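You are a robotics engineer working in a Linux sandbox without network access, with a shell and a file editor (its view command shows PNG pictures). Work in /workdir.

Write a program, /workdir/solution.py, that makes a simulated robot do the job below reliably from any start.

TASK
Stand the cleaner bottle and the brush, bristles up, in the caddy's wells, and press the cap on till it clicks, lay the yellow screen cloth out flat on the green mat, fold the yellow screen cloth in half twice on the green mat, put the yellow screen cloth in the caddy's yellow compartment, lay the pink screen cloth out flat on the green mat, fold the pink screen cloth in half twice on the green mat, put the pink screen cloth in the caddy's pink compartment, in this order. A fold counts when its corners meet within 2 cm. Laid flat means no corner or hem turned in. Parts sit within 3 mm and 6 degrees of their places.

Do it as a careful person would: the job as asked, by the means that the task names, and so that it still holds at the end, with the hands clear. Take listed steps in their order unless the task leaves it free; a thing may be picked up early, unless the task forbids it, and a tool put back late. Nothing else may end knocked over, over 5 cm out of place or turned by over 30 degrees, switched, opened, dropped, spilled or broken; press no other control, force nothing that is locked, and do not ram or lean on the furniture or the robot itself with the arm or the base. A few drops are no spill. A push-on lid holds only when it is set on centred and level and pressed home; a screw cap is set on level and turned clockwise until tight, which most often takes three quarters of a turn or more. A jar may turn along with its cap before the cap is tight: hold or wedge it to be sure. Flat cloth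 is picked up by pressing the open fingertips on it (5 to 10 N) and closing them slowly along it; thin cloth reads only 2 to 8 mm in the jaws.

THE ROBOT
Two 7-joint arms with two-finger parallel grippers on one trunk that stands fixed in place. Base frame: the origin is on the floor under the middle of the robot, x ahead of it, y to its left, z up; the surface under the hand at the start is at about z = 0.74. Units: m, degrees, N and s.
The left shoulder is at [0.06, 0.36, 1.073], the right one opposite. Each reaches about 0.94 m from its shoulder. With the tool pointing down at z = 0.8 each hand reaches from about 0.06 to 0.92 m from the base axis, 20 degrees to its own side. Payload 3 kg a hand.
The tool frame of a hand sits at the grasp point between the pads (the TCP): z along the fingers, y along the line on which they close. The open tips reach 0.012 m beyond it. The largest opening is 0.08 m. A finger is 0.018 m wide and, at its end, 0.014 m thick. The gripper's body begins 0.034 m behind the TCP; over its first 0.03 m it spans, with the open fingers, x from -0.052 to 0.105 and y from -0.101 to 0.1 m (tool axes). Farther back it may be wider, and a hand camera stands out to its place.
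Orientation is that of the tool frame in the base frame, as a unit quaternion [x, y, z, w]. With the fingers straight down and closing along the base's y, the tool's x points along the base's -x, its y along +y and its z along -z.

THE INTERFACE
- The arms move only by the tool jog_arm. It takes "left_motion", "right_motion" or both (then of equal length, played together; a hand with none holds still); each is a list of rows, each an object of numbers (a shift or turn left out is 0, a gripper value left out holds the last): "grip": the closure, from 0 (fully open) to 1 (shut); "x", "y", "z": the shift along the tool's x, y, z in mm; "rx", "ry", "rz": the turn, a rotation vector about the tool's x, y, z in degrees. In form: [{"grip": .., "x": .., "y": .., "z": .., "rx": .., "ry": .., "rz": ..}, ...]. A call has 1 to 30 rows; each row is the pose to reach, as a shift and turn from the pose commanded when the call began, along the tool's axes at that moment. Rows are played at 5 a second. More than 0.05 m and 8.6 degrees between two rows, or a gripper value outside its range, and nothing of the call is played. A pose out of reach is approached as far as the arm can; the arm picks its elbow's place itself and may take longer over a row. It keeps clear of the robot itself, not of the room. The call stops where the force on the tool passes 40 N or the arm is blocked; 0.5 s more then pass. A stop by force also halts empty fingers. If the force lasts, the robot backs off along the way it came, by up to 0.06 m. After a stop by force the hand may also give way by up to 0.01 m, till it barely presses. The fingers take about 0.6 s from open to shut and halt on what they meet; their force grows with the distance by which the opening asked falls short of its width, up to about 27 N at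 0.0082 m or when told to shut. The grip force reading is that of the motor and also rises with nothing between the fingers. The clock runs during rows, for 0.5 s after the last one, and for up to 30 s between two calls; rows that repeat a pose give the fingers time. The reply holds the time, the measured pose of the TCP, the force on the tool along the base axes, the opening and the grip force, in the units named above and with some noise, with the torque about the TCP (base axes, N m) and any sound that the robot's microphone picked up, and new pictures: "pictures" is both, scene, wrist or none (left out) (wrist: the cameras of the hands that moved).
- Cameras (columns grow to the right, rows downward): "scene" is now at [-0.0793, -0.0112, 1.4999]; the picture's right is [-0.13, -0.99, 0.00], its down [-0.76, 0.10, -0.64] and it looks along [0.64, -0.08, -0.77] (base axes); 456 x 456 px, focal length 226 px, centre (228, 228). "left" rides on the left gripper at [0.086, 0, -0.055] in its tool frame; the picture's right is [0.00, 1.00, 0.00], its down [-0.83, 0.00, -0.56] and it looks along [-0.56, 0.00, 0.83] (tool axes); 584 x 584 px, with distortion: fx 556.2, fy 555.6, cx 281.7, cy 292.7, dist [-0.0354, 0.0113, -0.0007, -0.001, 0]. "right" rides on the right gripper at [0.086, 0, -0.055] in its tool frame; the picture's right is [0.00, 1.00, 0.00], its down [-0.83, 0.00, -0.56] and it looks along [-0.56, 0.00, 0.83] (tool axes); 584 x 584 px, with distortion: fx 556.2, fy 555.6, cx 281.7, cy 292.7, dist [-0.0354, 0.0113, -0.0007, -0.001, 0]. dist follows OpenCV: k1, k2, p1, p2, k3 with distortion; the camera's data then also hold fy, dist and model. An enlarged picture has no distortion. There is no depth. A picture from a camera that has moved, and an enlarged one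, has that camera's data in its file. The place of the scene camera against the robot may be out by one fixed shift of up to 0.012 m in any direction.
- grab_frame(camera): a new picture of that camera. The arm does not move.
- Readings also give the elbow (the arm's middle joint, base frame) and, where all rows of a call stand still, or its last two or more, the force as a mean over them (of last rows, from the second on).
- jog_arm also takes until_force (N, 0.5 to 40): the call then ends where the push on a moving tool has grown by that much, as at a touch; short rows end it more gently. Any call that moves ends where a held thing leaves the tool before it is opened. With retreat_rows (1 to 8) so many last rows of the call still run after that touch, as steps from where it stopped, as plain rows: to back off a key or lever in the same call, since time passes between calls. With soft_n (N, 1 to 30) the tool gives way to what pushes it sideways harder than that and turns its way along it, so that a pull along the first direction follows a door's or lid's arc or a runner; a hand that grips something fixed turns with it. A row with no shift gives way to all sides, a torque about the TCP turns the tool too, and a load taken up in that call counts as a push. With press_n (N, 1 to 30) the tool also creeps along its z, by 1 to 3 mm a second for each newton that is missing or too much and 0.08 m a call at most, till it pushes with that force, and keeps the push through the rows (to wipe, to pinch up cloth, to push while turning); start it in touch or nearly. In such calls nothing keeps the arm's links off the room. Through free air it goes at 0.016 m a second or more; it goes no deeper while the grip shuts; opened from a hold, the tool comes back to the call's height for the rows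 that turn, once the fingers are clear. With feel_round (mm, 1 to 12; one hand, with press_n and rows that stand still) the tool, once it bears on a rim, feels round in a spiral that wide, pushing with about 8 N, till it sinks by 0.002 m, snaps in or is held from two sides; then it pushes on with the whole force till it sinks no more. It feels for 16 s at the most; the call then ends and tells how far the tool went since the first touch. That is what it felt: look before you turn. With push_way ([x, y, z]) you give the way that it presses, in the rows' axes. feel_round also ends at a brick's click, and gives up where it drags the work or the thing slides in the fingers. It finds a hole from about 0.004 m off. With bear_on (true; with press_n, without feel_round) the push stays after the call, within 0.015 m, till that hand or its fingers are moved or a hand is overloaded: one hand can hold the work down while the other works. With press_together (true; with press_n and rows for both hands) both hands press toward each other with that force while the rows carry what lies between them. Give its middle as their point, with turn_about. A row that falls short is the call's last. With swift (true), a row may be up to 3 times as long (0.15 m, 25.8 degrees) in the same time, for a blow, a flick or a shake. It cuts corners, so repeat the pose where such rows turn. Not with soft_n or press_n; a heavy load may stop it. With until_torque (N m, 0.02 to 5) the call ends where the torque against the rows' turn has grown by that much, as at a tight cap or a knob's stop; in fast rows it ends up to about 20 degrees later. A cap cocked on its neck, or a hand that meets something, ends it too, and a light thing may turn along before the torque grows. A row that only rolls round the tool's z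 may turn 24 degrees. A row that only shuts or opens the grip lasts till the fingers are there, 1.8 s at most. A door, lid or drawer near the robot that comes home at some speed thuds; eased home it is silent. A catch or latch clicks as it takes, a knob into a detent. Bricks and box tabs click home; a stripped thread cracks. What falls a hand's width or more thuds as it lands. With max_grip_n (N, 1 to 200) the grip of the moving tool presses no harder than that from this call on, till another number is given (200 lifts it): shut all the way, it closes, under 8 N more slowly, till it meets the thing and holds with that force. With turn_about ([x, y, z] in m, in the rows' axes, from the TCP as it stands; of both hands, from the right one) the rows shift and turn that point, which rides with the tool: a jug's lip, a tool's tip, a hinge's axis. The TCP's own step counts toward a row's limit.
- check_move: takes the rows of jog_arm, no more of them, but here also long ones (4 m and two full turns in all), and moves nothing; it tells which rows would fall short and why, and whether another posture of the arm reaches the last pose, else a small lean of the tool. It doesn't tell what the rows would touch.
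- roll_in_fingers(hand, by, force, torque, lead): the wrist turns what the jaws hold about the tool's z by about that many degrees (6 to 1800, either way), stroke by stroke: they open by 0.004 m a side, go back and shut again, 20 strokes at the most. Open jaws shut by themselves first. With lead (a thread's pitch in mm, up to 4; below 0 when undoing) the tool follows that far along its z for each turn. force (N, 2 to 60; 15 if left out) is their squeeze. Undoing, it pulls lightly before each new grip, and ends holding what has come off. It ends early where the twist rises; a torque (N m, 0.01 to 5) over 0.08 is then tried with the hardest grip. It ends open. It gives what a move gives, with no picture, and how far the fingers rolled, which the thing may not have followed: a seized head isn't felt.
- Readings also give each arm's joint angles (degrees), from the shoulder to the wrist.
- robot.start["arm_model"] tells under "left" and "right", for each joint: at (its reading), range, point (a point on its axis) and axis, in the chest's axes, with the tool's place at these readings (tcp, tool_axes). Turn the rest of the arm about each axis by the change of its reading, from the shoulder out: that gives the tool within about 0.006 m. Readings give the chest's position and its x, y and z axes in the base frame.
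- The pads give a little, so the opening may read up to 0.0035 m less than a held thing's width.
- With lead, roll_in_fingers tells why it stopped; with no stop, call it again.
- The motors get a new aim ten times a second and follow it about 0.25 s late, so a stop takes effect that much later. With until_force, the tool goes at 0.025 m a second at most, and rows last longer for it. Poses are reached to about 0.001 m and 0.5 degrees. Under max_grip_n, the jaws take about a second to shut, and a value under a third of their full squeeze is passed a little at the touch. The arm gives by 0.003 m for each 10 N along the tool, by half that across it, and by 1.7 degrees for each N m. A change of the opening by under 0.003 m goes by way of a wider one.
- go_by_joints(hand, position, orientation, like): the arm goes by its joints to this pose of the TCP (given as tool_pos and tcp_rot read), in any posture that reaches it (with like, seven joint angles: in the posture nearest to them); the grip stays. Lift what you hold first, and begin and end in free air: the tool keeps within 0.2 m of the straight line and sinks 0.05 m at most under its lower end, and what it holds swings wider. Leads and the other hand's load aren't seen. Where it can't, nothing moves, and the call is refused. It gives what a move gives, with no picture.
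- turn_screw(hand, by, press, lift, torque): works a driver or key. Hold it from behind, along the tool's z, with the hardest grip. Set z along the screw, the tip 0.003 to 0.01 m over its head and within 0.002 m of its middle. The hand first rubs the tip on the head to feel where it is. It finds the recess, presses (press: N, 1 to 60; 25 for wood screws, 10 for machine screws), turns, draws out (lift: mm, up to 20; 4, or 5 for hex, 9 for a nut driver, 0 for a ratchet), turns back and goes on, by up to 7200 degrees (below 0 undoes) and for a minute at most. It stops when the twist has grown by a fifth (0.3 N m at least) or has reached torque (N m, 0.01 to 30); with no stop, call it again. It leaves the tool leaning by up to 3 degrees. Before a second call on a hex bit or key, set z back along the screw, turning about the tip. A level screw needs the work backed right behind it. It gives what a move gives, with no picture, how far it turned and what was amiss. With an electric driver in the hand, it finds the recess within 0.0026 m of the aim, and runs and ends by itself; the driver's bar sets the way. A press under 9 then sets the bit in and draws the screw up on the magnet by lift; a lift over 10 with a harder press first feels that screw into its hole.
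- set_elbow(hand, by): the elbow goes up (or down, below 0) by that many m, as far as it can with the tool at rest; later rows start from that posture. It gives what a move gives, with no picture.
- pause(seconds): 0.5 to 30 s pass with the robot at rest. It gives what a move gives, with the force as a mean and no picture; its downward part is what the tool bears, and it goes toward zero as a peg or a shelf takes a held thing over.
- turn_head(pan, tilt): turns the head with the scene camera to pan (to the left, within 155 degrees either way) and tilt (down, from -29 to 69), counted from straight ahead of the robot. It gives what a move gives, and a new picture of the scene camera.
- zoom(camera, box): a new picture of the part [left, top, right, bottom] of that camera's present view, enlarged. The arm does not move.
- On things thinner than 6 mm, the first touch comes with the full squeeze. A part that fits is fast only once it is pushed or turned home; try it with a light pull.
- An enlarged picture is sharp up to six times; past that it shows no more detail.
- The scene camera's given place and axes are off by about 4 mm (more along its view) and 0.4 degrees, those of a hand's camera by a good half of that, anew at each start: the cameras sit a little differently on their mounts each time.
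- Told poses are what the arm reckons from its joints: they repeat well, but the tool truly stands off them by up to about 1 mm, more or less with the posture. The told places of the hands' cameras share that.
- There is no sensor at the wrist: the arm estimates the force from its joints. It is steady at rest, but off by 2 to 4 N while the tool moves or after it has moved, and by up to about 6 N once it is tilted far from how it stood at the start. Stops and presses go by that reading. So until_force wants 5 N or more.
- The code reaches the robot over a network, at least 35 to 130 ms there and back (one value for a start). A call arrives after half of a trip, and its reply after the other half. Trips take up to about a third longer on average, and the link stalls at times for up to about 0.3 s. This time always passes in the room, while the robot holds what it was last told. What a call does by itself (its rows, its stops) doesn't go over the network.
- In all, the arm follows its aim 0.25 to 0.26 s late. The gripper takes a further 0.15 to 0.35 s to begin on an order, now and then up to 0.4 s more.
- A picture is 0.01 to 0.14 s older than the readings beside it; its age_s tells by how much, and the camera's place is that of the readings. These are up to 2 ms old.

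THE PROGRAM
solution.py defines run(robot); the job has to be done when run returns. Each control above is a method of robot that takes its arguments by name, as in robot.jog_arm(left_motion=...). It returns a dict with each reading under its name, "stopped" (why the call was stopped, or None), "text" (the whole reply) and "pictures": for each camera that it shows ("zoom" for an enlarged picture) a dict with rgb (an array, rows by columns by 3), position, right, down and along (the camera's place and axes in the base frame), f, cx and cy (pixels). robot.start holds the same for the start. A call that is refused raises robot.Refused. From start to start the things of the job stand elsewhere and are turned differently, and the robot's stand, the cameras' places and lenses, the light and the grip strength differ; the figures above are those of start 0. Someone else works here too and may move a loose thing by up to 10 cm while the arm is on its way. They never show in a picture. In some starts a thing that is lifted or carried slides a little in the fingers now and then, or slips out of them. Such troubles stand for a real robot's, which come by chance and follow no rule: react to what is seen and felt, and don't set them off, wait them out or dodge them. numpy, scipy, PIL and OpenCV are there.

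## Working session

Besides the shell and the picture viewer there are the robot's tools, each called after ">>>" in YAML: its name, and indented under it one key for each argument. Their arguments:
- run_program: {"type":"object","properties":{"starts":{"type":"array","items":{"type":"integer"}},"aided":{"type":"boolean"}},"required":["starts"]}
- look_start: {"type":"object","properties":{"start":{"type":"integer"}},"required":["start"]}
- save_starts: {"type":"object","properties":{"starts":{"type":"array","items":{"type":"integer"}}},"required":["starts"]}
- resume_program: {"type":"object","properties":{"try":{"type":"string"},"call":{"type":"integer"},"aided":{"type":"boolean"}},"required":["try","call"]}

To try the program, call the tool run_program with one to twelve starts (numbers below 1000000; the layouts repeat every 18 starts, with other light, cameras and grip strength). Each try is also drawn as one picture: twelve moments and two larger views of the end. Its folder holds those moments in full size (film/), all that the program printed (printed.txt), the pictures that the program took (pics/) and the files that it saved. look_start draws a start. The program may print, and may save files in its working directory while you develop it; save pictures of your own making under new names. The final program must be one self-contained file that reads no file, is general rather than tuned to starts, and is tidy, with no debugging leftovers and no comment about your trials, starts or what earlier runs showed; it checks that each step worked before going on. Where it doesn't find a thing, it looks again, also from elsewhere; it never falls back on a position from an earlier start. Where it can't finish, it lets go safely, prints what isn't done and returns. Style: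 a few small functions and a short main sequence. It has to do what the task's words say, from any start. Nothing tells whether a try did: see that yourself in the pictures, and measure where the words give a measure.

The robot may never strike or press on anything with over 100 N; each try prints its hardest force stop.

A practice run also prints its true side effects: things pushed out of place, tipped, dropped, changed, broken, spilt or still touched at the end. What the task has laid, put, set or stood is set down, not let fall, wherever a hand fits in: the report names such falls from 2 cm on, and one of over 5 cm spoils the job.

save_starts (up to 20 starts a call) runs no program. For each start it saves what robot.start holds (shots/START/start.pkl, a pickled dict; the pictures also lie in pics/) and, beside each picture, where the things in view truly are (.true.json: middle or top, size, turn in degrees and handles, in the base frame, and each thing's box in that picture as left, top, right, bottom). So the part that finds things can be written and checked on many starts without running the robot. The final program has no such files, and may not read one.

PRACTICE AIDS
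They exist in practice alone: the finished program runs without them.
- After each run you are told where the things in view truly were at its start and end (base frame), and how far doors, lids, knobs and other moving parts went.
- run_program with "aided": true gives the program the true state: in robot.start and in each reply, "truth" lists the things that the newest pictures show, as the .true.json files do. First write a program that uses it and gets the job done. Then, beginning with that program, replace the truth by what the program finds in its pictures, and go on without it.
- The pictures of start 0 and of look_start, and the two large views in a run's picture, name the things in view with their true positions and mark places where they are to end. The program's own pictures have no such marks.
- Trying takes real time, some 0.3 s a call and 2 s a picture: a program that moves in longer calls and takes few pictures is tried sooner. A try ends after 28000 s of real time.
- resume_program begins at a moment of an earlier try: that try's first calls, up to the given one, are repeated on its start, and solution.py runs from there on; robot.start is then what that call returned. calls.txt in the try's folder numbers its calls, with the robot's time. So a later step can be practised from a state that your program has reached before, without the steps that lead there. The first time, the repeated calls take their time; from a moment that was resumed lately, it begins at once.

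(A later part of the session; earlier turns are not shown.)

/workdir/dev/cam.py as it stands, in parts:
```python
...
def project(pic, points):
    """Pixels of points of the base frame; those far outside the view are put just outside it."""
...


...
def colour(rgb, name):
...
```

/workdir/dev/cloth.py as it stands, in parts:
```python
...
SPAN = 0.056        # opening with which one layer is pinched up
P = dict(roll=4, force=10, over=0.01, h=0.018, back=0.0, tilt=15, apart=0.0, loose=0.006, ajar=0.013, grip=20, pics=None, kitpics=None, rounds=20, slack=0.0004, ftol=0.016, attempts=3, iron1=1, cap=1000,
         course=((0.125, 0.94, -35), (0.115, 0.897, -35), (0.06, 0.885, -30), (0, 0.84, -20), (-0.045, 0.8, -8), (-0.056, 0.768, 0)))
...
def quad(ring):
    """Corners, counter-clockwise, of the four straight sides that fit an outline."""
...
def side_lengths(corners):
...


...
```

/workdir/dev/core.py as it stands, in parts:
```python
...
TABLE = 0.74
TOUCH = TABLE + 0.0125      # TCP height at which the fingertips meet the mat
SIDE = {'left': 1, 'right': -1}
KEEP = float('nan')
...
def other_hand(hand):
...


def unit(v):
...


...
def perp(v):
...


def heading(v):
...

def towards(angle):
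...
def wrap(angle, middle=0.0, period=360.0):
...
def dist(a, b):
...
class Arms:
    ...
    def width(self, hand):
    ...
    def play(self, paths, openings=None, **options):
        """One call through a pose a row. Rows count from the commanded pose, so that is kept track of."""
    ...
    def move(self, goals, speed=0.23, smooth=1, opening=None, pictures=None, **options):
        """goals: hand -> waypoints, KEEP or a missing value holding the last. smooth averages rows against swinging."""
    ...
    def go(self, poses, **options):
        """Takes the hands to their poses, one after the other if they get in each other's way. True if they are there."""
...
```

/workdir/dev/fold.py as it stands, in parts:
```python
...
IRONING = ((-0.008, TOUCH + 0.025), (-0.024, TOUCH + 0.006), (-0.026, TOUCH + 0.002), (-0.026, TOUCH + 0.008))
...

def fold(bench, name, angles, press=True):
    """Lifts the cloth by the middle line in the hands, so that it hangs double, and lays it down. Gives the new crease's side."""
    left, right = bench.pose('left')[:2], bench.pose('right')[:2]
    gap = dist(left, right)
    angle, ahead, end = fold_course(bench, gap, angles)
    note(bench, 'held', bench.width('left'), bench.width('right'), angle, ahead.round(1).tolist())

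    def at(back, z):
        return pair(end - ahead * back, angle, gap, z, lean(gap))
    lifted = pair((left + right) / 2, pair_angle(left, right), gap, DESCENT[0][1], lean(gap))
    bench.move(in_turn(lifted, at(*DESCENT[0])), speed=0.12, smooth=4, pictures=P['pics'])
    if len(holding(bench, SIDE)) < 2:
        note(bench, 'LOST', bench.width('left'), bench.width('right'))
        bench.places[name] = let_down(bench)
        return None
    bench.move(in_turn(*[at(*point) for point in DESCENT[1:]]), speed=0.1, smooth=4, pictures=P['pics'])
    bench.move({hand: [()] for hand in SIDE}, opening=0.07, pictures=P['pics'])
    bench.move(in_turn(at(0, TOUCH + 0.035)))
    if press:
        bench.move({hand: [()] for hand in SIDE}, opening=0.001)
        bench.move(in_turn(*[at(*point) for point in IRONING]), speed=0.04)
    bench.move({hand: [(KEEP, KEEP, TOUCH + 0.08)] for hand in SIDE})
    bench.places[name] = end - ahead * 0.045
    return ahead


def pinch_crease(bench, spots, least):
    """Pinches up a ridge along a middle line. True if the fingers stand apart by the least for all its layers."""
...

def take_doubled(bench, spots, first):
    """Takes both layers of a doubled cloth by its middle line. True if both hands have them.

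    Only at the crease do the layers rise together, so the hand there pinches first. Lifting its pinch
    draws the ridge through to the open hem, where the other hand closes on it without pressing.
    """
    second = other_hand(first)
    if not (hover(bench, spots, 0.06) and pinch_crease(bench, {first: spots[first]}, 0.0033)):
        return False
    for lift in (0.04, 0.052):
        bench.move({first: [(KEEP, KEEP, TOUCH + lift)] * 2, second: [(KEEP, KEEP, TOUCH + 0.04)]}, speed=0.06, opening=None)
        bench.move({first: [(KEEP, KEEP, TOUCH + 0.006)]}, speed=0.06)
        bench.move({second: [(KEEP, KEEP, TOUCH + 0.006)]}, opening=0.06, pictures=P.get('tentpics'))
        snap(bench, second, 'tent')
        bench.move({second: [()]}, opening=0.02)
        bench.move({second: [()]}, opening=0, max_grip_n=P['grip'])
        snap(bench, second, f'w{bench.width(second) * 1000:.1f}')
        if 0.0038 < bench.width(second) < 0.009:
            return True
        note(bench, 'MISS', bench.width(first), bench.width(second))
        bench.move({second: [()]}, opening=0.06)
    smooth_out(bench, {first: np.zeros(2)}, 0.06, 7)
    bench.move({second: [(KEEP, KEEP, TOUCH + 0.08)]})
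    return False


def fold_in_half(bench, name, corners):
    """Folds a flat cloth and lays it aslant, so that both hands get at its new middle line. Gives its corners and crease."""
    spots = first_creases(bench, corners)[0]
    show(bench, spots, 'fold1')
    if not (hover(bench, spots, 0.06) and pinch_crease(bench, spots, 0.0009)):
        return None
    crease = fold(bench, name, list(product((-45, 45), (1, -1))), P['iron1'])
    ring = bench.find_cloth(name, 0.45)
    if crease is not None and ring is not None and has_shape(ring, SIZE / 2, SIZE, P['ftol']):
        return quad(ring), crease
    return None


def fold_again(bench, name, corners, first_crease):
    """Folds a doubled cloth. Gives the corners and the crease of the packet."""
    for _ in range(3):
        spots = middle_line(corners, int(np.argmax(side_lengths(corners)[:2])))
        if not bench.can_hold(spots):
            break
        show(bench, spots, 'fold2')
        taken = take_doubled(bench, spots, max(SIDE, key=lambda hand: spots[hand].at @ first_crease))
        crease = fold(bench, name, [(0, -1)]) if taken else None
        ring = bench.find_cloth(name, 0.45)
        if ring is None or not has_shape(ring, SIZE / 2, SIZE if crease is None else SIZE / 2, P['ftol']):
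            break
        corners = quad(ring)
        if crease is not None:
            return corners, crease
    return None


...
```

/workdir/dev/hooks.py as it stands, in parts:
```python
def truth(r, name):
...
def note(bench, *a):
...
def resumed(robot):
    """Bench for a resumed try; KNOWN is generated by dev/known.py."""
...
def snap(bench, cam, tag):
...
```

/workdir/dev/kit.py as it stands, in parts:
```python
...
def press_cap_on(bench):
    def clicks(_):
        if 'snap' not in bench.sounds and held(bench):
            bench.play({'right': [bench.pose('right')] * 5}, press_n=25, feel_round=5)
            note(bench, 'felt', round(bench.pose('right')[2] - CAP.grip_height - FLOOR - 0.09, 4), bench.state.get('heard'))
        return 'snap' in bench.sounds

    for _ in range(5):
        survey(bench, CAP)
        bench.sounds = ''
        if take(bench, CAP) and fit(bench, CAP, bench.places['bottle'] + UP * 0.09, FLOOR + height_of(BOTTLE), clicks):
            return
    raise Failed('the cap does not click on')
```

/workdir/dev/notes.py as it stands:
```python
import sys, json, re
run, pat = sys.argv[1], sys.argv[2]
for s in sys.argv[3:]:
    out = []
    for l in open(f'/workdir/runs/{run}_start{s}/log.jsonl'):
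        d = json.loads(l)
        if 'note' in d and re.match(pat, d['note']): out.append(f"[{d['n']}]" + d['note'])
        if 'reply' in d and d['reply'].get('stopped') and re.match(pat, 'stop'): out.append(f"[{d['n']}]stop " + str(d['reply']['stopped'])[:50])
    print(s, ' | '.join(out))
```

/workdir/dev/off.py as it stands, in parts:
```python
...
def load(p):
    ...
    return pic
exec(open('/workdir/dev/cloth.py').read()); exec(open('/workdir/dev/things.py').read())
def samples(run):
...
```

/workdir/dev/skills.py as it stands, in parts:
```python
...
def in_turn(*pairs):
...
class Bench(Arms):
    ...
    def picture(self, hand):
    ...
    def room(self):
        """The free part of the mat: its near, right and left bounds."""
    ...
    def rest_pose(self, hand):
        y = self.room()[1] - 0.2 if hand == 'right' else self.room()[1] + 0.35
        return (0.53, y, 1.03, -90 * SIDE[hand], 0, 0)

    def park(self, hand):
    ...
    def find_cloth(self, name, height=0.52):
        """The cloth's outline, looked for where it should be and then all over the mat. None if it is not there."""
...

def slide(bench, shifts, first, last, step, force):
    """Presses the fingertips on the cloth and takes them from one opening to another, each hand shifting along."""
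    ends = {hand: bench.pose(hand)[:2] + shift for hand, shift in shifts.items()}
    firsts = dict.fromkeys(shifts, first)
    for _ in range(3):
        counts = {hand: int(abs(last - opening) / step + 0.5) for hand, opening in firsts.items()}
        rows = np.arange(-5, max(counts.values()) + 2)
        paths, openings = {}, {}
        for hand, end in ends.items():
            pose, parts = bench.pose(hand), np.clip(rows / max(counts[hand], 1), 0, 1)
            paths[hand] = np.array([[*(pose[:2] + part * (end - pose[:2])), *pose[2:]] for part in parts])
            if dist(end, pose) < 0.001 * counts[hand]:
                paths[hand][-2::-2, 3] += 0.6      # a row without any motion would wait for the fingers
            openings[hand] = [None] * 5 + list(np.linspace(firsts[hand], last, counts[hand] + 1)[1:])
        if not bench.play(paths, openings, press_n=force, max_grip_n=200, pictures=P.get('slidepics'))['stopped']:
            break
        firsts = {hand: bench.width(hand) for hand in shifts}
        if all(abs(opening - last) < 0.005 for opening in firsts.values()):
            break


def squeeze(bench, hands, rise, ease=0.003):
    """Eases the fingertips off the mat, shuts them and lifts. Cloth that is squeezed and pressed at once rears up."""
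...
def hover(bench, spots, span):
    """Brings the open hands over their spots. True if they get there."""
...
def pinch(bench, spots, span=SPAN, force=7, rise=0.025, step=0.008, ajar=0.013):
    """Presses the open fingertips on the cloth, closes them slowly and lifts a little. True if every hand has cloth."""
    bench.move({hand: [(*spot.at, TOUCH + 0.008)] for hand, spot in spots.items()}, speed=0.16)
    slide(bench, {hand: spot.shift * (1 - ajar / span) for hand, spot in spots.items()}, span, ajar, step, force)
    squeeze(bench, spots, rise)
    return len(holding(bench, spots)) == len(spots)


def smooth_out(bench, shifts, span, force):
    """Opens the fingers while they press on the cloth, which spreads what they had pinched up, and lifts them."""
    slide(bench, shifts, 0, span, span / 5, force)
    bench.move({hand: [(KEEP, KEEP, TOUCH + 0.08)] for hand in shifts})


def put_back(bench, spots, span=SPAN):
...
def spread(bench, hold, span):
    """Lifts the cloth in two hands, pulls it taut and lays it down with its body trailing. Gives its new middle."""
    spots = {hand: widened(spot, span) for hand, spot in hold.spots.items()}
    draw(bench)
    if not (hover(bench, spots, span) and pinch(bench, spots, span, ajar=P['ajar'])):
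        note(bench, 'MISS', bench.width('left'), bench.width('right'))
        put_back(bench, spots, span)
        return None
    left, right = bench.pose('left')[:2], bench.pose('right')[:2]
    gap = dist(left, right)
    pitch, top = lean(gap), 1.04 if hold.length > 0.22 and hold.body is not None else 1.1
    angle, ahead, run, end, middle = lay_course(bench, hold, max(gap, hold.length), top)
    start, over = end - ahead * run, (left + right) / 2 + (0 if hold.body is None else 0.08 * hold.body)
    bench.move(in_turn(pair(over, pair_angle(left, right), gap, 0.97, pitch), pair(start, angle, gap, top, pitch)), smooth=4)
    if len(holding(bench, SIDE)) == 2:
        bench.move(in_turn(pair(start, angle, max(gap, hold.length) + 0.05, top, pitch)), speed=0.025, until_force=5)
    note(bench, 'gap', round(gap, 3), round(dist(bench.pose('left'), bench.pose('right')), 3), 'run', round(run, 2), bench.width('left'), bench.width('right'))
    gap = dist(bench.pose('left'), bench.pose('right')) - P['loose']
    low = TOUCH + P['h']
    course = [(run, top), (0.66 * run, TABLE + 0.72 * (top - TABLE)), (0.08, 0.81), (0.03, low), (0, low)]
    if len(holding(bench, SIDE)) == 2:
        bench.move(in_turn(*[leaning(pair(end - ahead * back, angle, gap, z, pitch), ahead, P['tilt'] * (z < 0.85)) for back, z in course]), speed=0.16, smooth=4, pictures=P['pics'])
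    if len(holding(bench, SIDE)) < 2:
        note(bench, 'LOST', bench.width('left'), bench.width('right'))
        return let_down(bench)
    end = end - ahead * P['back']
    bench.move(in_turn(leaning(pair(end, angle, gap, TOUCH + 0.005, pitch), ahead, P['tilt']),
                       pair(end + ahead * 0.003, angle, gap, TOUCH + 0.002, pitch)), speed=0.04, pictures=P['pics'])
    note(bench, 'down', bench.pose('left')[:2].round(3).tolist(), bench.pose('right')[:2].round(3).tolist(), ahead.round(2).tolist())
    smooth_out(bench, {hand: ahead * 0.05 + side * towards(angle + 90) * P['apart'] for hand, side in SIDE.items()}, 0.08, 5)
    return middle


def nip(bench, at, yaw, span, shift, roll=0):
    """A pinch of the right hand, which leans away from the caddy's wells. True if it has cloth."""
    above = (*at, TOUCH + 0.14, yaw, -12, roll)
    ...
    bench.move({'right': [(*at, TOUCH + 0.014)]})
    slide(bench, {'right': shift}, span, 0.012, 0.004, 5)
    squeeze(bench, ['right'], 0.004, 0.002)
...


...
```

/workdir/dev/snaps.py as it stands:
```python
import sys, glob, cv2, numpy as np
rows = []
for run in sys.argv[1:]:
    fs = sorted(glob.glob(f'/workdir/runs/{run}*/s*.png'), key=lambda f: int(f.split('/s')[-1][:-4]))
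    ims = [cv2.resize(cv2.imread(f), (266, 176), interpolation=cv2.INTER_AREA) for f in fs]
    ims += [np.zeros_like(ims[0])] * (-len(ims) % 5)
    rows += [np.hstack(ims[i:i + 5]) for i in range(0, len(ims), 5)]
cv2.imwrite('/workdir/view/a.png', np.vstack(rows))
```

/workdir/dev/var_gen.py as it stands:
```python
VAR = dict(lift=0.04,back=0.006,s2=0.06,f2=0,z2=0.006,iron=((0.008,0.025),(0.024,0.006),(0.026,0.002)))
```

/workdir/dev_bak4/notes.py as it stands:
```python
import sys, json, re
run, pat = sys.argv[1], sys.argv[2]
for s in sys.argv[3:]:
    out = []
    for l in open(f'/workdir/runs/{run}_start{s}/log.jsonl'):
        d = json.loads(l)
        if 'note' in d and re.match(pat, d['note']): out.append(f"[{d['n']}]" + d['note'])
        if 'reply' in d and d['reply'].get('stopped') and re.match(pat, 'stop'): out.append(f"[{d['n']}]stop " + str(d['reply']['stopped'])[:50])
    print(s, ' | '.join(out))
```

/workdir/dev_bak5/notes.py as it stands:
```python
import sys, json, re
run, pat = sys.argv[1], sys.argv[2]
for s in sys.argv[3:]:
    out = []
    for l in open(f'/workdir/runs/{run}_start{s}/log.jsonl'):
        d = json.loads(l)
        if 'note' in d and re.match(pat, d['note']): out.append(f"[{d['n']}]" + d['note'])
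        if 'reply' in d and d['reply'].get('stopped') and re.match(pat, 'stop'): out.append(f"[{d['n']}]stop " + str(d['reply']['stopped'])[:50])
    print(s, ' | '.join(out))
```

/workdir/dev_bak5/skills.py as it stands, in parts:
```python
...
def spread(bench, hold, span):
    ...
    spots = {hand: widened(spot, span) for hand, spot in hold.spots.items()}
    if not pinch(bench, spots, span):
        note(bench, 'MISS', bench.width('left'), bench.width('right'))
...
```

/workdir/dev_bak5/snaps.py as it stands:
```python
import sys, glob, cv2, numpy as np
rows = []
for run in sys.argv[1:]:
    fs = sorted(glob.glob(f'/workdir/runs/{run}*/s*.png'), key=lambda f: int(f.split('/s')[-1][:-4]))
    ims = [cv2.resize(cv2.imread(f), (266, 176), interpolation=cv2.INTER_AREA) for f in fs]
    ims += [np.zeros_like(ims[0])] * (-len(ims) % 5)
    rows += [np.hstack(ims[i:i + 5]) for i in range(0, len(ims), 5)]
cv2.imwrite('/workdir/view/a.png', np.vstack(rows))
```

View /workdir/view/a.png

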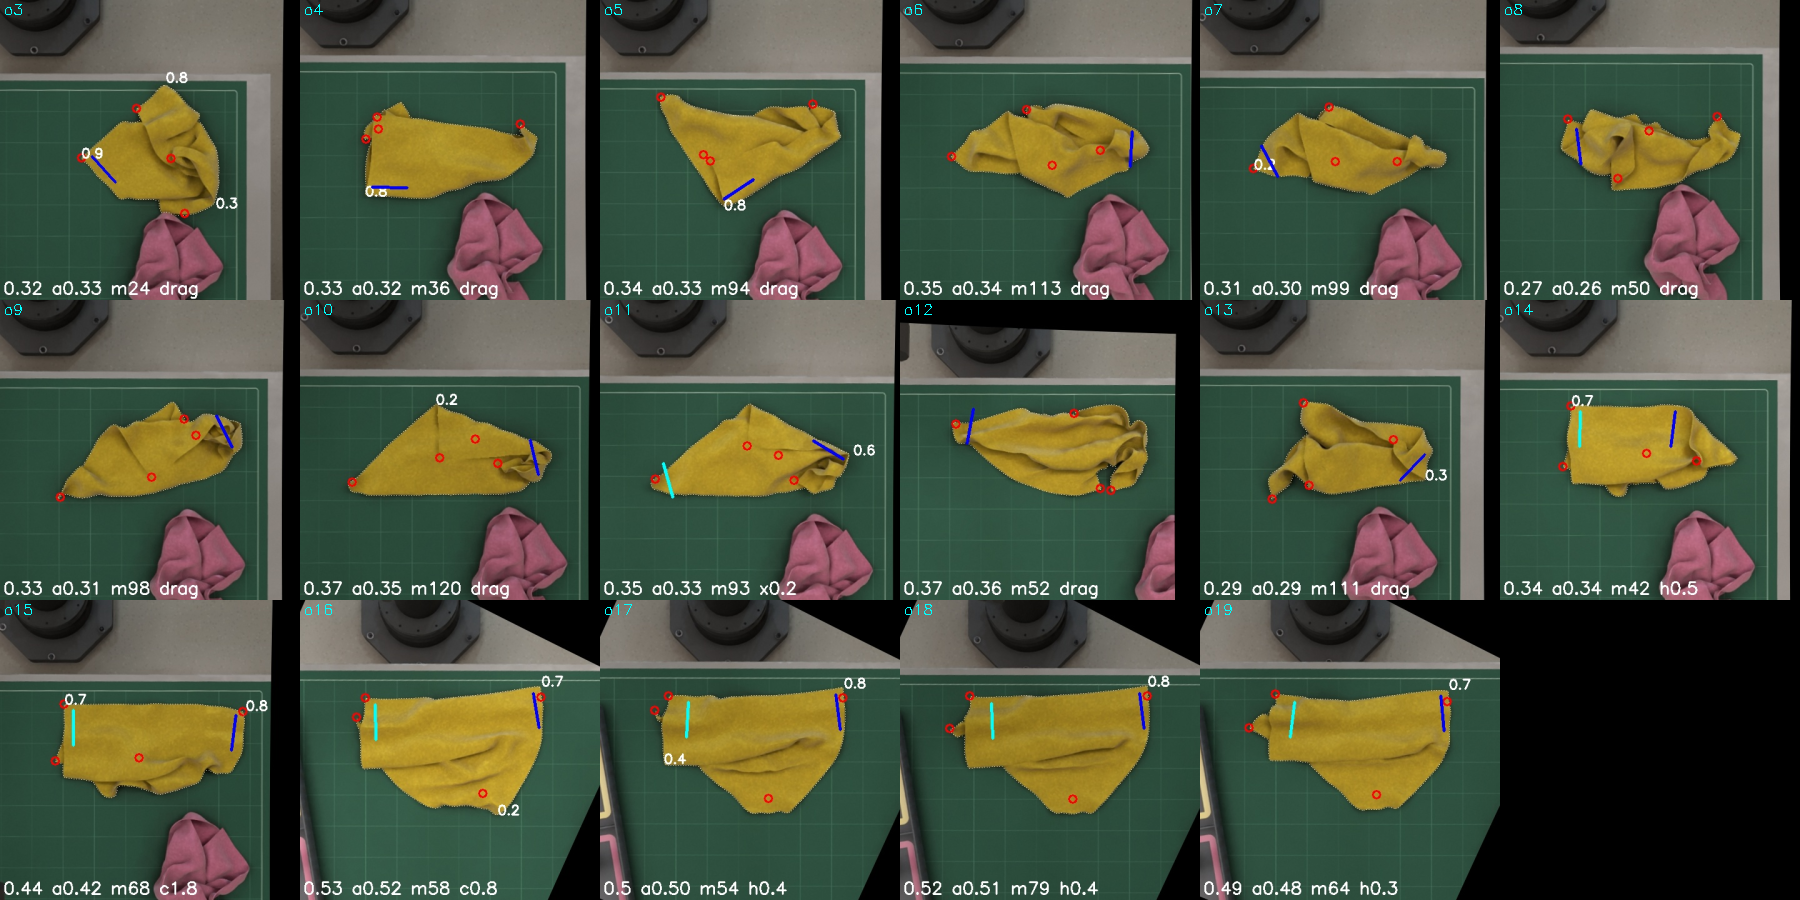

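```bash
cd /workdir; python3 dev/showlog.py runs/047_start54 111 125 J | cut -c1-250; echo; python3 dev/showlog.py runs/047_start55 151 170 | cut -c1-200; python3 dev/notes.py 047 'packet|held' 56 52
```

```text
111 jog_a t=287.0 L[0.483,0.0566,0.8321] w=0.0 g=28.6 F=[1.1,0.5,-1.6][12, 20, 22, 138, 7, 18, -65] R[0.4831,-0.0565,0.831] w=0.0 g=16.2 F=[-1.2,-0.7,0.0][11, 20, 23, 138, 7, 17, -65]
112 jog_a t=289.9 L[0.5281,-0.0557,1.0992] w=79.6 g=0.0 F=[-0.3,-0.2,-0.4][35, 21, 18, 87, -33, 89, -56] R[0.5305,-0.4633,1.0299] w=79.6 g=0.1 F=[-0.8,-0.7,0.3][-17, -9, 5, 135, 1, 53, -103]
   # shape 10 yellow 0.28 [4, 6, 11, 11, 12, 12] [150, 148, 158, 151] 6
   # seen 10 yellow 0.28 a0.26 m6 [[0.638, 0.069, 0.742], [0.637, 0.065, 0.743], [0.627, 0.069, 0.746], [0.627, 0.072, 0.741]] [0.15000000596046448, 0.14800000190734863, 0.15800000727176666, 0.1509999930858612] 290
   # act 10 stow
113 jog_a t=291.8 L[0.5301,0.0866,1.0303] w=79.6 g=0.1 F=[1.6,-1.2,0.5][18, 2, 13, 123, -1, 55, -59]
114 jog_a t=294.5 R[0.487,-0.0281,0.9004] w=43.6 g=0.1 F=[1.2,0.5,-0.6][11, 17, 30, 125, -27, 47, -33]
115 jog_a t=295.3 R[0.4872,-0.0291,0.9008] w=43.6 g=0.0 F=[1.0,0.9,0.1][11, 17, 30, 125, -27, 47, -33]
116 jog_a t=296.1 R[0.4872,-0.0291,0.9008] w=43.6 g=0.0 F=[0.8,1.1,0.0][11, 17, 30, 125, -27, 47, -33]
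   # held 0.0436
117 jog_a t=296.9 R[0.4881,-0.029,0.8997] w=43.6 g=0.1 F=[0.8,-0.3,-0.6][11, 17, 30, 125, -27, 47, -33]
118 grab_ t=
   # packet [[0.638, 0.069, 0.742], [0.637, 0.065, 0.743], [0.627, 0.069, 0.746], [0.627, 0.072, 0.741]]
119 jog_a t=299.7 R[0.3178,-0.0293,0.7643] w=43.6 g=0.0 F=[-0.3,-0.1,1.1][25, 24, 24, 143, -47, 28, -1]
120 jog_a t=301.1 L[0.5298,0.0866,1.0305] w=79.6 g=0.0 F=[0.8,-0.5,0.1][18, 2, 13, 123, -1, 56, -59] R[0.3183,-0.0295,0.7647] w=79.6 g=0.1 F=[0.7,-0.9,0.6][25, 24, 24, 143, -47, 29, -1]
121 jog_a t=303.6 L[0.5298,0.0866,1.0305] w=79.6 g=0.1 F=[1.1,-0.5,-2.3][18, 2, 13, 123, -1, 56, -59] R[0.3185,-0.029,0.9996] w=79.6 g=0.1 F=[0.2,0.7,0.5][20, -16, 35, 143, -2, 56, -38]

151 jog_a t=371.6 L[0.4352,0.092,0.8322] w=0.0 g=13.4 F=[-1.1,1.4,-0.7] R[0.4354,-0.0235,0.8341] w=0.0 g=15.2 F=[1.2,1.5,1.9]
152 jog_a t=372.9 L[0.4348,0.0923,0.9998] w=0.0 g=13.4 F=[-0.5,0.9,0.3]
153 go_by t=375.6 L[0.5302,0.31,1.0298] w=0.0 g=13.4 F=[0.3,1.1,-2.0]
154 jog_a t=378.5 L[0.5064,-0.0054,1.0958] w=80.0 g=0.1 F=[0.3,2.4,-0.1] R[0.5307,-0.2372,1.0308] w=79.6 g=0.1 F=[0.3,1.2,-0.4]
   # shape 13 yellow 0.27 [3, 6, 7, 9, 11, 12] [158, 151, 149, 150] 4
   # seen 13 yellow 0.27 a0.27 m4 [[0.58, -0.041, 0.745], [0.572, -0.041, 0.741], [0.582, -0.036, 0.741], [0.584, -0.038, 0.742]] [0.15800000727176666, 0.1509999930858612, 0.14900000393390656, 0.15000
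   # act 13 stow
155 jog_a t=381.4 L[0.5301,0.3073,1.0201] w=80.0 g=0.0 F=[0.3,1.6,0.2]
156 jog_a t=384.1 R[0.4347,0.0327,0.892] w=43.6 g=0.0 F=[0.1,0.1,0.8]
157 jog_a t=386.1 R[0.4333,0.0328,0.7662] w=43.6 g=0.0 F=[-0.5,1.0,1.6]
158 jog_a t=389.6 R[0.4498,0.0303,0.7587] w=12.0 g=2.0 F=[-1.7,0.6,4.8]
159 jog_a t=392.1 R[0.4501,0.0307,0.7661] w=3.6 g=16.4 F=[0.5,2.1,4.5]
   # held 0.0036
160 jog_a t=395.4 R[0.4337,0.0305,0.761] w=44.0 g=0.0 F=[0.3,0.9,2.9]
161 jog_a t=396.5 R[0.4343,0.0311,0.8346] w=44.0 g=0.0 F=[0.1,0.5,2.9]
162 jog_a t=398.4 L[0.5302,0.3076,1.0205] w=80.0 g=0.2 F=[-0.1,2.4,-1.2] R[0.4344,0.0311,0.8345] w=80.0 g=0.0 F=[0.8,0.4,3.2]
163 jog_a t=399.8 L[0.5303,0.3076,1.0204] w=80.0 g=0.0 F=[0.6,1.5,-0.5] R[0.4351,0.0314,1.0019] w=80.0 g=0.0 F=[-0.6,0.8,0.9]
56 [122]held 0.0026 0.0026 -45 [0.7, -0.7] | [139]held 0.0072 0.0048 0 [-1.0, -0.0] | [154]held 0.0
52 [161]held 0.0026 0.0026 -45 [0.7, -0.7] | [186]held 0.0048 0.005 0 [-1.0, -0.0] | [201]held 0.0
```

```bash
cd /workdir; mkdir -p dev_bak6; cp dev/*.py dev/*.sh dev_bak6/; cat > dev/tenttest.py <<'E'
import sys
exec(open('/workdir/dev/off.py').read())
def profile(pic, name, hem, across):
    offsets, heights = np.arange(-0.04, 0.0401, 0.001), np.arange(-0.012, 0.04, 0.0005)
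    grid = np.array([[(*(hem + across * s), TABLE + z) for s in offsets] for z in heights])
    rgb = cv2.remap(pic['rgb'], project(pic, grid).reshape(*grid.shape[:2], 2).astype(np.float32), None, cv2.INTER_LINEAR)
    m = colour(rgb, name)
    return offsets, heights[np.argmax(np.vstack([m, np.ones_like(m[0])])[:len(heights)] | (heights[:, None] > 0.039), axis=0)], rgb, m
ims = []
for d in sorted(glob.glob(f'/workdir/runs/{sys.argv[1]}_start*')):
    L = [json.loads(l) for l in open(d + '/log.jsonl')]
    k = 0
    for i, j in enumerate(L):
        if j.get('call') != 'grab_frame': continue
        k += 1
        if k % 2 == 0: continue
        hand = j['args']['camera']; r = [x for x in L[:i] if x.get('call') == 'jog_arm'][-1]['reply']
        if r[hand + '_tool_pos'][2] > 0.77: continue
        pic = load(f"{d}/pics/{j['n']:03d}_{hand}") if os.path.exists(f"{d}/pics/{j['n']:03d}_{hand}.png") else None
        if pic is None: print('no pic', d, j['n']); continue
        R = Rot.from_quat(r[hand + '_tcp_rot']); out = unit(R.apply([1, 0, 0])[:2]); across = unit(R.apply([0, 1, 0])[:2])
        s, h, rgb, m = profile(pic, 'yellow', np.array(r[hand + '_tool_pos'][:2]) + out * 0.016, across)
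        base = np.interp(s, s[[0, -1]], h[[0, -1]]); g = gaussian_filter1d(h - base, 2)
        print(d[-2:], j['n'], 'base', (h[[0, -1]] * 1000).round(1), 'height', round(g.max() * 1000, 1), 'at', round(s[np.argmax(g)] * 1000))
        im = cv2.resize(rgb[..., ::-1], None, fx=4, fy=2, interpolation=cv2.INTER_NEAREST)
        for a, b in zip(range(len(s)), h): cv2.circle(im, (a * 4 + 2, int((b + 0.012) / 0.0005 * 2)), 1, (0, 0, 255), -1)
        ims.append(im[::-1])
ims += [ims[0] * 0] * (-len(ims) % 4)
cv2.imwrite('/workdir/view/a.png', np.vstack([np.hstack(ims[i:i + 4]) for i in range(0, len(ims), 4)]))
E
python3 dev/tenttest.py 047; ls runs/047_start54/pics | tail -12 | tr '\n' ' '
```

```text
no pic /workdir/runs/047_start52 175
52 183 base [-12. -12.] height 0.0 at -40
no pic /workdir/runs/047_start53 127
no pic /workdir/runs/047_start53 135
no pic /workdir/runs/047_start54 101
no pic /workdir/runs/047_start55 141
56 136 base [-12. -12.] height 0.0 at -40
no pic /workdir/runs/047_start57 171
no pic /workdir/runs/047_start57 179
no pic /workdir/runs/047_start58 154
no pic /workdir/runs/047_start58 162
123_right.json 123_right.png 132_left.json 132_left.png 135_left.json 135_left.png 144_left.json 144_left.png 144_right.json 144_right.png 151_right.json 151_right.png 
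```

```bash
cd /workdir; python3 - <<'E'
s = open('dev/tenttest.py').read()
a = s.index("        pic = load(f"); b = s.index("        R = Rot.from_quat")
s = s[:a] + """        pic = load(f"{d}/pics/000_{hand}"); T = Rot.from_quat(r[hand + '_tcp_rot'])
        pic.update(position=np.array(r[hand + '_tool_pos']) + T.apply([0.086, 0, -0.055]), right=T.apply([0, 1, 0]), down=T.apply(unit(np.array([-0.83, 0, -0.56]))), along=T.apply(unit(np.array([-0.56, 0, 0.83]))))
        pic['rgb'][:] = 0; pic['rgb'][290:584, 60:504] = cv2.imread(f'{d}/s{k - 1}.png')[..., ::-1]
""" + s[b:]
open('dev/tenttest.py', 'w').write(s)
E
python3 dev/tenttest.py 047
```

```text
52 175 base [39. 39.] height -4.7 at -40
52 183 base [39. 39.] height -1.5 at 40
53 127 base [39. 39.] height -1.6 at -40
53 135 base [39. 39.] height -1.5 at -40
54 101 base [39. 39.] height -5.2 at -40
55 141 base [39. 39.] height -1.6 at 40
56 136 base [39. 39.] height -1.7 at 40
57 171 base [39. 39.] height -5.0 at -40
57 179 base [39. 39.] height -4.5 at 40
58 154 base [39. 39.] height -12.7 at -40
58 162 base [39. 39.] height -5.1 at -40
```

View /workdir/view/a.png

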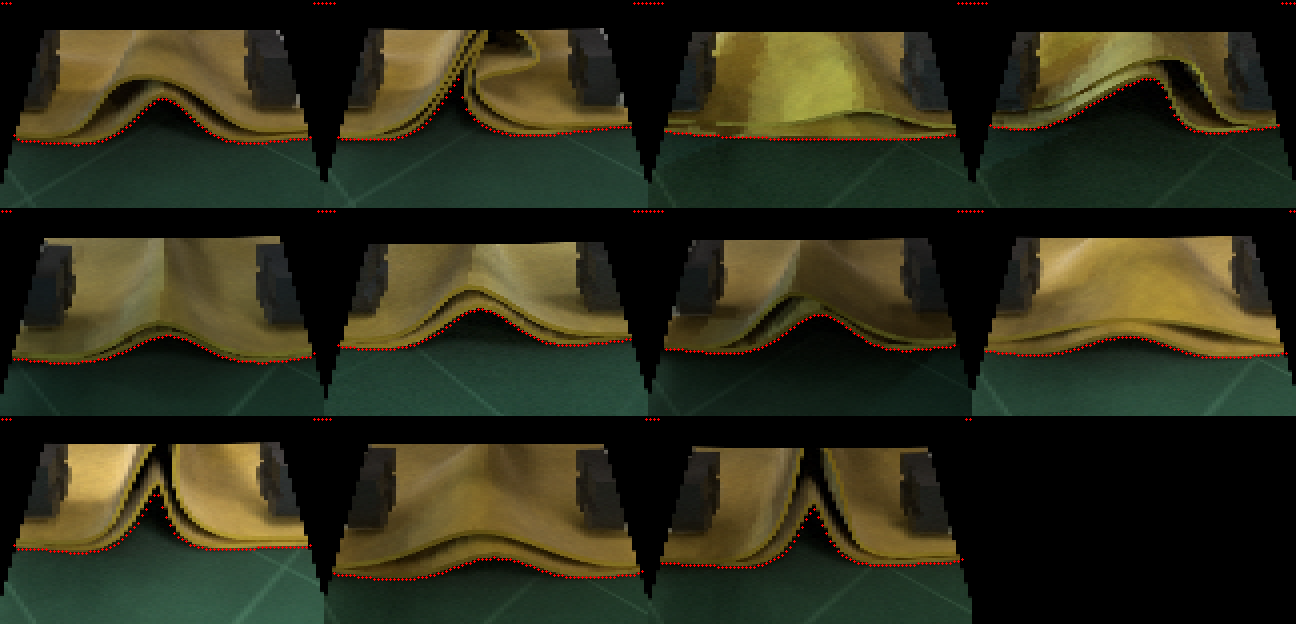

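```bash
cd /workdir; python3 - <<'E'
import re
def sub(f, a, b, n=1):
    s = open(f).read(); assert a in s, (f, a); open(f, 'w').write(s.replace(a, b) if n == 0 else s.replace(a, b, n))
S, F, C = 'dev/skills.py', 'dev/fold.py', 'dev/cloth.py'
sub(C, "h=0.018, back=0.0, tilt=15, apart=0.0, loose=0.006,", "h=0.028, tilt=21, fwd=0.05,")
sub(C, "ftol=0.016", "ftol=0.0105"); sub(C, "rounds=20", "rounds=36")
sub(S, "y = self.room()[1] - 0.2 if hand == 'right' else self.room()[1] + 0.35", "y = self.room()[1] - 0.2 if hand == 'right' else max(self.room()[1] + 0.35, 0.3)")
sub(S, '''def slide(bench, shifts, first, last, step, force):
    """Presses the fingertips on the cloth and takes them from one opening to another, each hand shifting along."""''',
'''def slide(bench, shifts, last, step, force):
    """Presses the fingertips on the cloth and takes them to another opening in steps, each hand shifting along."""''')
sub(S, "    firsts = dict.fromkeys(shifts, first)\n    for _ in range(3):\n", "    for _ in range(3):\n        firsts = {hand: bench.width(hand) for hand in shifts}\n")
sub(S, """        if not bench.play(paths, openings, press_n=force, max_grip_n=200, pictures=P.get('slidepics'))['stopped']:
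            break
        firsts = {hand: bench.width(hand) for hand in shifts}
        if all(abs(opening - last) < 0.005 for opening in firsts.values()):
            break""", """        reply = bench.play(paths, openings, press_n=force, max_grip_n=200)
        if not reply['stopped'] or all(abs(bench.width(hand) - last) < 0.005 for hand in shifts):
            break""")
sub(S, ", pictures=P.get('slidepics'))", ")")
sub(S, "for hand, spot in spots.items()}, span, ajar, step, force)", "for hand, spot in spots.items()}, ajar, step, force)")
sub(S, "slide(bench, shifts, 0, span, span / 5, force)", "slide(bench, shifts, span, span / 5, force)")
sub(S, "slide(bench, {'right': shift}, span, 0.012, 0.004, 5)", "slide(bench, {'right': shift}, 0.012, 0.004, 5)")
sub(S, "pinch(bench, spots, span, ajar=P['ajar'])", "pinch(bench, spots, span)")
sub(S, "    gap = dist(bench.pose('left'), bench.pose('right')) - P['loose']\n", "    gap = dist(bench.pose('left'), bench.pose('right'))\n")
sub(S, "    end = end - ahead * P['back']\n", "")
sub(S, "smooth_out(bench, {hand: ahead * 0.05 + side * towards(angle + 90) * P['apart'] for hand, side in SIDE.items()}, 0.08, 5)", "smooth_out(bench, dict.fromkeys(SIDE, ahead * P['fwd']), 0.08, 5)")
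s = open(F).read()
a, b = s.index('def take_doubled'), s.index('def fold_in_half')
s = s[:a] + '''def ridge_ahead(bench, hand, name):
    """The height of the arch that a hem makes in front of a hand's open fingers, and how far it is off their middle."""
    pose, pic = bench.pose(hand), bench.picture(hand)
    offsets, heights = np.arange(-0.028, 0.0285, 0.001), np.arange(-0.012, 0.03, 0.0005)
    hem = pose[:2] - 0.016 * towards(pose[3]) + offsets[:, None] * towards(pose[3] + 90)
    pixels = project(pic, [(*point, TABLE + z) for z in heights for point in hem]).reshape(len(heights), -1, 2)
    cloth = colour(cv2.remap(pic['rgb'], pixels.astype(np.float32), None, cv2.INTER_LINEAR), name)
    arch = gaussian_filter1d(heights[np.argmax(cloth, axis=0)], 1.5)
    return arch.max() - (arch[:28].min() + arch[28:].min()) / 2, offsets[np.argmax(arch)]


def take_doubled(bench, name, spots, first):
    """Takes both layers of a doubled cloth by its middle line. True if both hands have them.

    Only at the crease do the layers rise together, so the hand there pinches first. Lifting its pinch
    draws the ridge through to the open hem, where the other hand closes on it without pressing.
    """
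    second = other_hand(first)
    if not (hover(bench, spots, 0.06) and pinch_crease(bench, {first: spots[first]}, 0.0033)):
        return False
    for lift in np.arange(0.038, 0.06, 0.005):
        bench.move({first: [(KEEP, KEEP, TOUCH + lift)], second: [(KEEP, KEEP, TOUCH + 0.04)]}, speed=0.06)
        bench.move({first: [(KEEP, KEEP, TOUCH + 0.006)]}, speed=0.06)
        bench.move({second: [(KEEP, KEEP, TOUCH + 0.006)]}, pictures='wrist')
        height, offset = ridge_ahead(bench, second, name)
        snap(bench, second, f'h{height * 1000:.1f} o{offset * 1000:.0f}')
        if height > 0.0075:
            break
    bench.move({second: [()]}, opening=0.02)
    if height > 0.006 and abs(offset) < 0.007:
        bench.move({second: [()]}, opening=0, max_grip_n=P['grip'])
        snap(bench, second, f'w{bench.width(second) * 1000:.1f}')
        if 0.0038 < bench.width(second) < 0.009:
            return True
    note(bench, 'MISS', bench.width(first), bench.width(second))
    put_back(bench, spots, 0.07)
    return False


''' + s[b:]
s = s.replace("take_doubled(bench, spots, max(", "take_doubled(bench, name, spots, max(").replace("    for _ in range(3):\n        spots = middle_line", "    for _ in range(5):\n        spots = middle_line")
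s = s.replace("def fold(bench, name, angles, press=True):", "def fold(bench, name, angles):").replace(", P['iron1'])", ")")
s = s.replace("""    if press:
        bench.move({hand: [()] for hand in SIDE}, opening=0.001)
        bench.move(in_turn(*[at(*point) for point in IRONING]), speed=0.04)
""", """    bench.move({hand: [()] for hand in SIDE}, opening=0.001)
    bench.move(in_turn(*[at(*point) for point in IRONING]), speed=0.04)
""")
open(F, 'w').write(s)
E
cat > dev/h8.py <<'E'

def spread_now(bench):
    K = np.array(truth(bench.robot.last_truth, 'yellow screen cloth')['own_corners'])
    return max(round(1000 * np.linalg.norm(K[i] - K[j])) for i, j in combinations(range(4), 2))

def run(robot):
    robot, bench, start, tag = resumed(robot); name = 'yellow'
    P.update(snaps=1); bench.places[name] = np.array([0.57, 0.1])
    corners, crease = fold_again(bench, name, quad(bench.find_cloth(name, 0.45)), towards(-45))
    print('folded', spread_now(bench))
    for V in VAR:
        V = dict(dict(depth=0.025, span=0.044, roll=4, force=5, last=0.012, ease=0.002, pitch=-12, stay=1), **V)
        k = max(range(4), key=lambda k: (corners[k] + corners[(k + 1) % 4]) @ crease)
        middle, ahead = (corners[k] + corners[(k + 1) % 4]) / 2, -perp(unit(corners[(k + 1) % 4] - corners[k]))
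        yaw = wrap(heading(ahead) + 90, 80, 180)
        at = middle + ahead * (V['span'] / 2 - V['depth'])
        bench.park('left')
        bench.go({'right': (*at, TOUCH + 0.1, yaw, V['pitch'], V['roll'] * np.sign(towards(yaw - 90) @ ahead))}, opening=V['span'], max_grip_n=200)
        bench.move({'right': [(*at, TOUCH + 0.014)]})
        slide(bench, {'right': -ahead * V['stay'] * (V['span'] - V['last']) / 2}, V['last'], 0.004, V['force']); snap(bench, 'right', 'slid')
        squeeze(bench, ['right'], 0.004, V['ease']); w = bench.width('right'); snap(bench, 'right', f'w{w * 1000:.1f}')
        p = bench.pose('right')
        bench.move({'right': [(KEEP, KEEP, TOUCH + 0.03)]}, speed=0.06); snap(bench, 'right', 'up'); w2 = bench.width('right')
        bench.move({'right': [p]}, speed=0.06); bench.move({'right': [()]}, opening=0.04)
        bench.move({'right': [(KEEP, KEEP, TOUCH + 0.04, KEEP, KEEP, 0)]}, opening=0.04); bench.move({'right': [()]}, opening=0.001)
        bench.move({'right': [(*(p[:2] - ahead * b), z) for b, z in IRONING]}, speed=0.04); bench.move({'right': [(KEEP, KEEP, TOUCH + 0.08)]})
        ring = bench.find_cloth(name, 0.45); corners = quad(ring)
        print(V, w, w2, spread_now(bench), side_lengths(corners).round(3))
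E
cat dev/var.sh; dev/var.sh "[dict(), dict(roll=8), dict(depth=0.038, span=0.056, roll=6, force=8), dict(depth=0.066, span=0.056, roll=0, force=8)]" h8.py
```

```text
#!/bin/bash
# var.sh "dict(...)" experiment.py
cd /workdir/dev; echo "
VAR = $1" > var_gen.py; ./mk2.sh known_gen.py var_gen.py $2
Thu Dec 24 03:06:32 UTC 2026
```

>>> resume_program:
  try: "runs/032_start3"
  call: 57
  aided: true

```text
start 3: the program crashed; ended at 187 s after 22 calls; force stops 0; side effects: none; picture: runs/048_start3/film.png
truly, at the start (base frame, m): cleaning caddy middle [0.591, -0.241, 0.758], turned -90.0 degrees; screen cleaner bottle middle [0.541, -0.241, 0.803], turned -90.0 degrees; dusting brush middle [0.641, -0.181, 0.791], turned -90.0 degrees; bottle cap middle [0.446, -0.176, 0.76], turned 90.0 degrees; yellow screen cloth middle [0.489, 0.358, 0.758], its own corners [[0.429, 0.288, 0.741], [0.477, 0.364, 0.741], [0.534, 0.458, 0.741], [0.571, 0.385, 0.753]], 21% lying open; green mat top [0.607, -0.075, 0.74], turned -90.0 degrees; caddy's yellow compartment top [0.494, -0.214, 0.744], turned -90.0 degrees; pink screen cloth middle [0.725, 0.354, 0.761], its own corners [[0.634, 0.305, 0.741], [0.67, 0.413, 0.742], [0.682, 0.453, 0.769], [0.799, 0.278, 0.767]], 27% lying open; caddy's pink compartment top [0.688, -0.214, 0.744], turned -90.0 degrees; orange t-shirt middle [0.57, -0.547, 0.793], its own corners (two of the hem, then the upper outer ends) [[0.691, -0.526, 0.795], [0.687, -0.591, 0.79], [0.6, -0.618, 0.791], [0.605, -0.475, 0.793]], the middle of its top edge [0.696, -0.547, 0.789], 28% lying open; folded orange t-shirt middle [0.58, -0.553, 0.771], turned -89.0 degrees; folded orange t-shirt middle [0.588, -0.548, 0.75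], turned -91.0 degrees
truly, at the end (base frame, m): cleaning caddy middle [0.591, -0.241, 0.758], turned -90.0 degrees; screen cleaner bottle middle [0.541, -0.241, 0.803], turned -90.0 degrees; dusting brush middle [0.645, -0.179, 0.791], turned -107.0 degrees; bottle cap middle [0.446, -0.176, 0.76], turned 90.0 degrees; yellow screen cloth middle [0.515, -0.001, 0.744], its own corners [[0.59, 0.067, 0.741], [0.578, 0.071, 0.741], [0.583, 0.069, 0.745], [0.591, 0.062, 0.743]], 28% lying open; green mat top [0.607, -0.075, 0.74], turned -90.0 degrees; caddy's yellow compartment top [0.494, -0.214, 0.744], turned -90.0 degrees; pink screen cloth middle [0.752, 0.434, 0.756], its own corners [[0.713, 0.381, 0.741], [0.729, 0.419, 0.741], [0.765, 0.501, 0.743], [0.765, 0.44, 0.798]], 17% lying open; caddy's pink compartment top [0.688, -0.214, 0.744], turned -90.0 degrees; orange t-shirt middle [0.57, -0.547, 0.793], its own corners (two of the hem, then the upper outer ends) [[0.691, -0.526, 0.795], [0.687, -0.591, 0.79], [0.6, -0.618, 0.791], [0.605, -0.475, 0.793]], the middle of its top edge [0.696, -0.547, 0.789], 28% lying open; folded orange t-shirt middle [0.58, -0.553, 0.771], turned -89.0 degrees; folded orange t-shirt middle [0.588, -0.548, 0.75], turned -91.0 degrees
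Traceback (most recent call last):
  File "solution.py", line 1500, in run
    corners, crease = fold_again(bench, name, quad(bench.find_cloth(name, 0.45)), towards(-45))
    ^^^^^^^^^^^^^^^
TypeError: cannot unpack non-iterable NoneType object
```

```bash
cd /workdir; python3 dev/showlog.py runs/048_start3 | cut -c1-170 | tail -22; python3 dev/snaps.py 048
```

```text
4 jog_a t=154.1 R[0.6105,0.0601,0.7558] w=13.5 g=3.0 F=[-1.1,-2.2,11.1]
5 jog_a t=156.1 R[0.6086,0.0591,0.7604] w=4.3 g=22.0 F=[-0.9,0.5,-0.8]
6 jog_a t=157.2 L[0.5268,0.1377,0.7926] w=60.1 g=0.0 F=[-0.2,-1.5,1.1] R[0.6087,0.0589,0.7872] w=4.3 g=22.3 F=[-0.9,-0.6,-0.9]
7 jog_a t=158.3 R[0.609,0.0592,0.756] w=4.3 g=22.2 F=[-1.1,-0.4,3.7]
8 jog_a t=159.5 L[0.5272,0.1381,0.7585] w=60.1 g=0.1 F=[-0.3,-0.3,-0.1]
9 grab_ t=
10 jog_a t=160.7 L[0.5272,0.1382,0.7586] w=20.0 g=0.8 F=[-0.1,-0.4,0.5]
11 jog_a t=162.1 L[0.5272,0.1381,0.7584] w=5.3 g=20.1 F=[-0.8,0.6,0.8]
12 grab_ t=
   # held 0.0053 0.0043 0 [-1.0, -0.0]
13 jog_a t=166.4 L[0.6604,0.0572,0.9193] w=5.2 g=19.9 F=[-1.6,0.1,0.1] R[0.6605,-0.0575,0.9191] w=4.3 g=21.9 F=[-0.8,-0.1,-0.5]
14 jog_a t=170.1 L[0.4628,0.0566,0.7642] w=6.2 g=22.1 F=[2.5,0.6,11.0] R[0.4603,-0.0563,0.7604] w=4.6 g=22.7 F=[2.1,1.2,4.9]
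15 jog_a t=173.3 L[0.4633,0.0567,0.767] w=69.6 g=0.1 F=[-0.1,0.0,-0.2] R[0.46,-0.0568,0.7591] w=69.6 g=0.0 F=[0.4,1.7,0.9]
16 jog_a t=174.1 L[0.4608,0.057,0.7871] w=69.6 g=0.0 F=[-0.4,0.2,0.0] R[0.4598,-0.0571,0.7866] w=69.6 g=0.0 F=[-0.5,-1.6,-1.9]
17 jog_a t=176.8 L[0.4607,0.0564,0.7875] w=0.0 g=8.3 F=[-0.4,0.0,0.6] R[0.4601,-0.057,0.7868] w=0.0 g=0.7 F=[-1.5,-0.9,-0.8]
18 jog_a t=178.8 L[0.4344,0.0565,0.76] w=0.0 g=8.2 F=[0.2,1.0,1.2] R[0.4339,-0.057,0.7596] w=0.0 g=1.0 F=[0.0,-0.6,0.0]
19 jog_a t=180.5 L[0.4354,0.0557,0.8323] w=0.0 g=8.3 F=[-1.3,-0.9,1.1] R[0.4351,-0.0557,0.8321] w=0.0 g=1.1 F=[-0.4,-0.6,0.7]
20 jog_a t=181.8 R[0.435,-0.0561,1.0001] w=0.0 g=0.9 F=[-1.0,-0.4,-0.6]
21 go_by t=184.4 R[0.5297,-0.2729,1.0296] w=0.0 g=1.0 F=[-1.7,0.1,-1.3]
22 jog_a t=187.2 L[0.4963,-0.046,1.0661] w=79.6 g=0.0 F=[1.0,-0.4,1.0] R[0.5306,-0.2724,1.0301] w=79.6 g=0.0 F=[-1.3,-1.2,-0.6]
   # shape 1 yellow 0.28 [5, 7, 8, 11, 13, 16] [149, 151, 160, 151] 7
   # seen 1 yellow 0.28 a0.27 m7 [[0.59, 0.067, 0.741], [0.578, 0.071, 0.741], [0.583, 0.069, 0.745], [0.591, 0.062, 0.743]] [0.14900000393390656, 0.1509999930858612, 0.1
```

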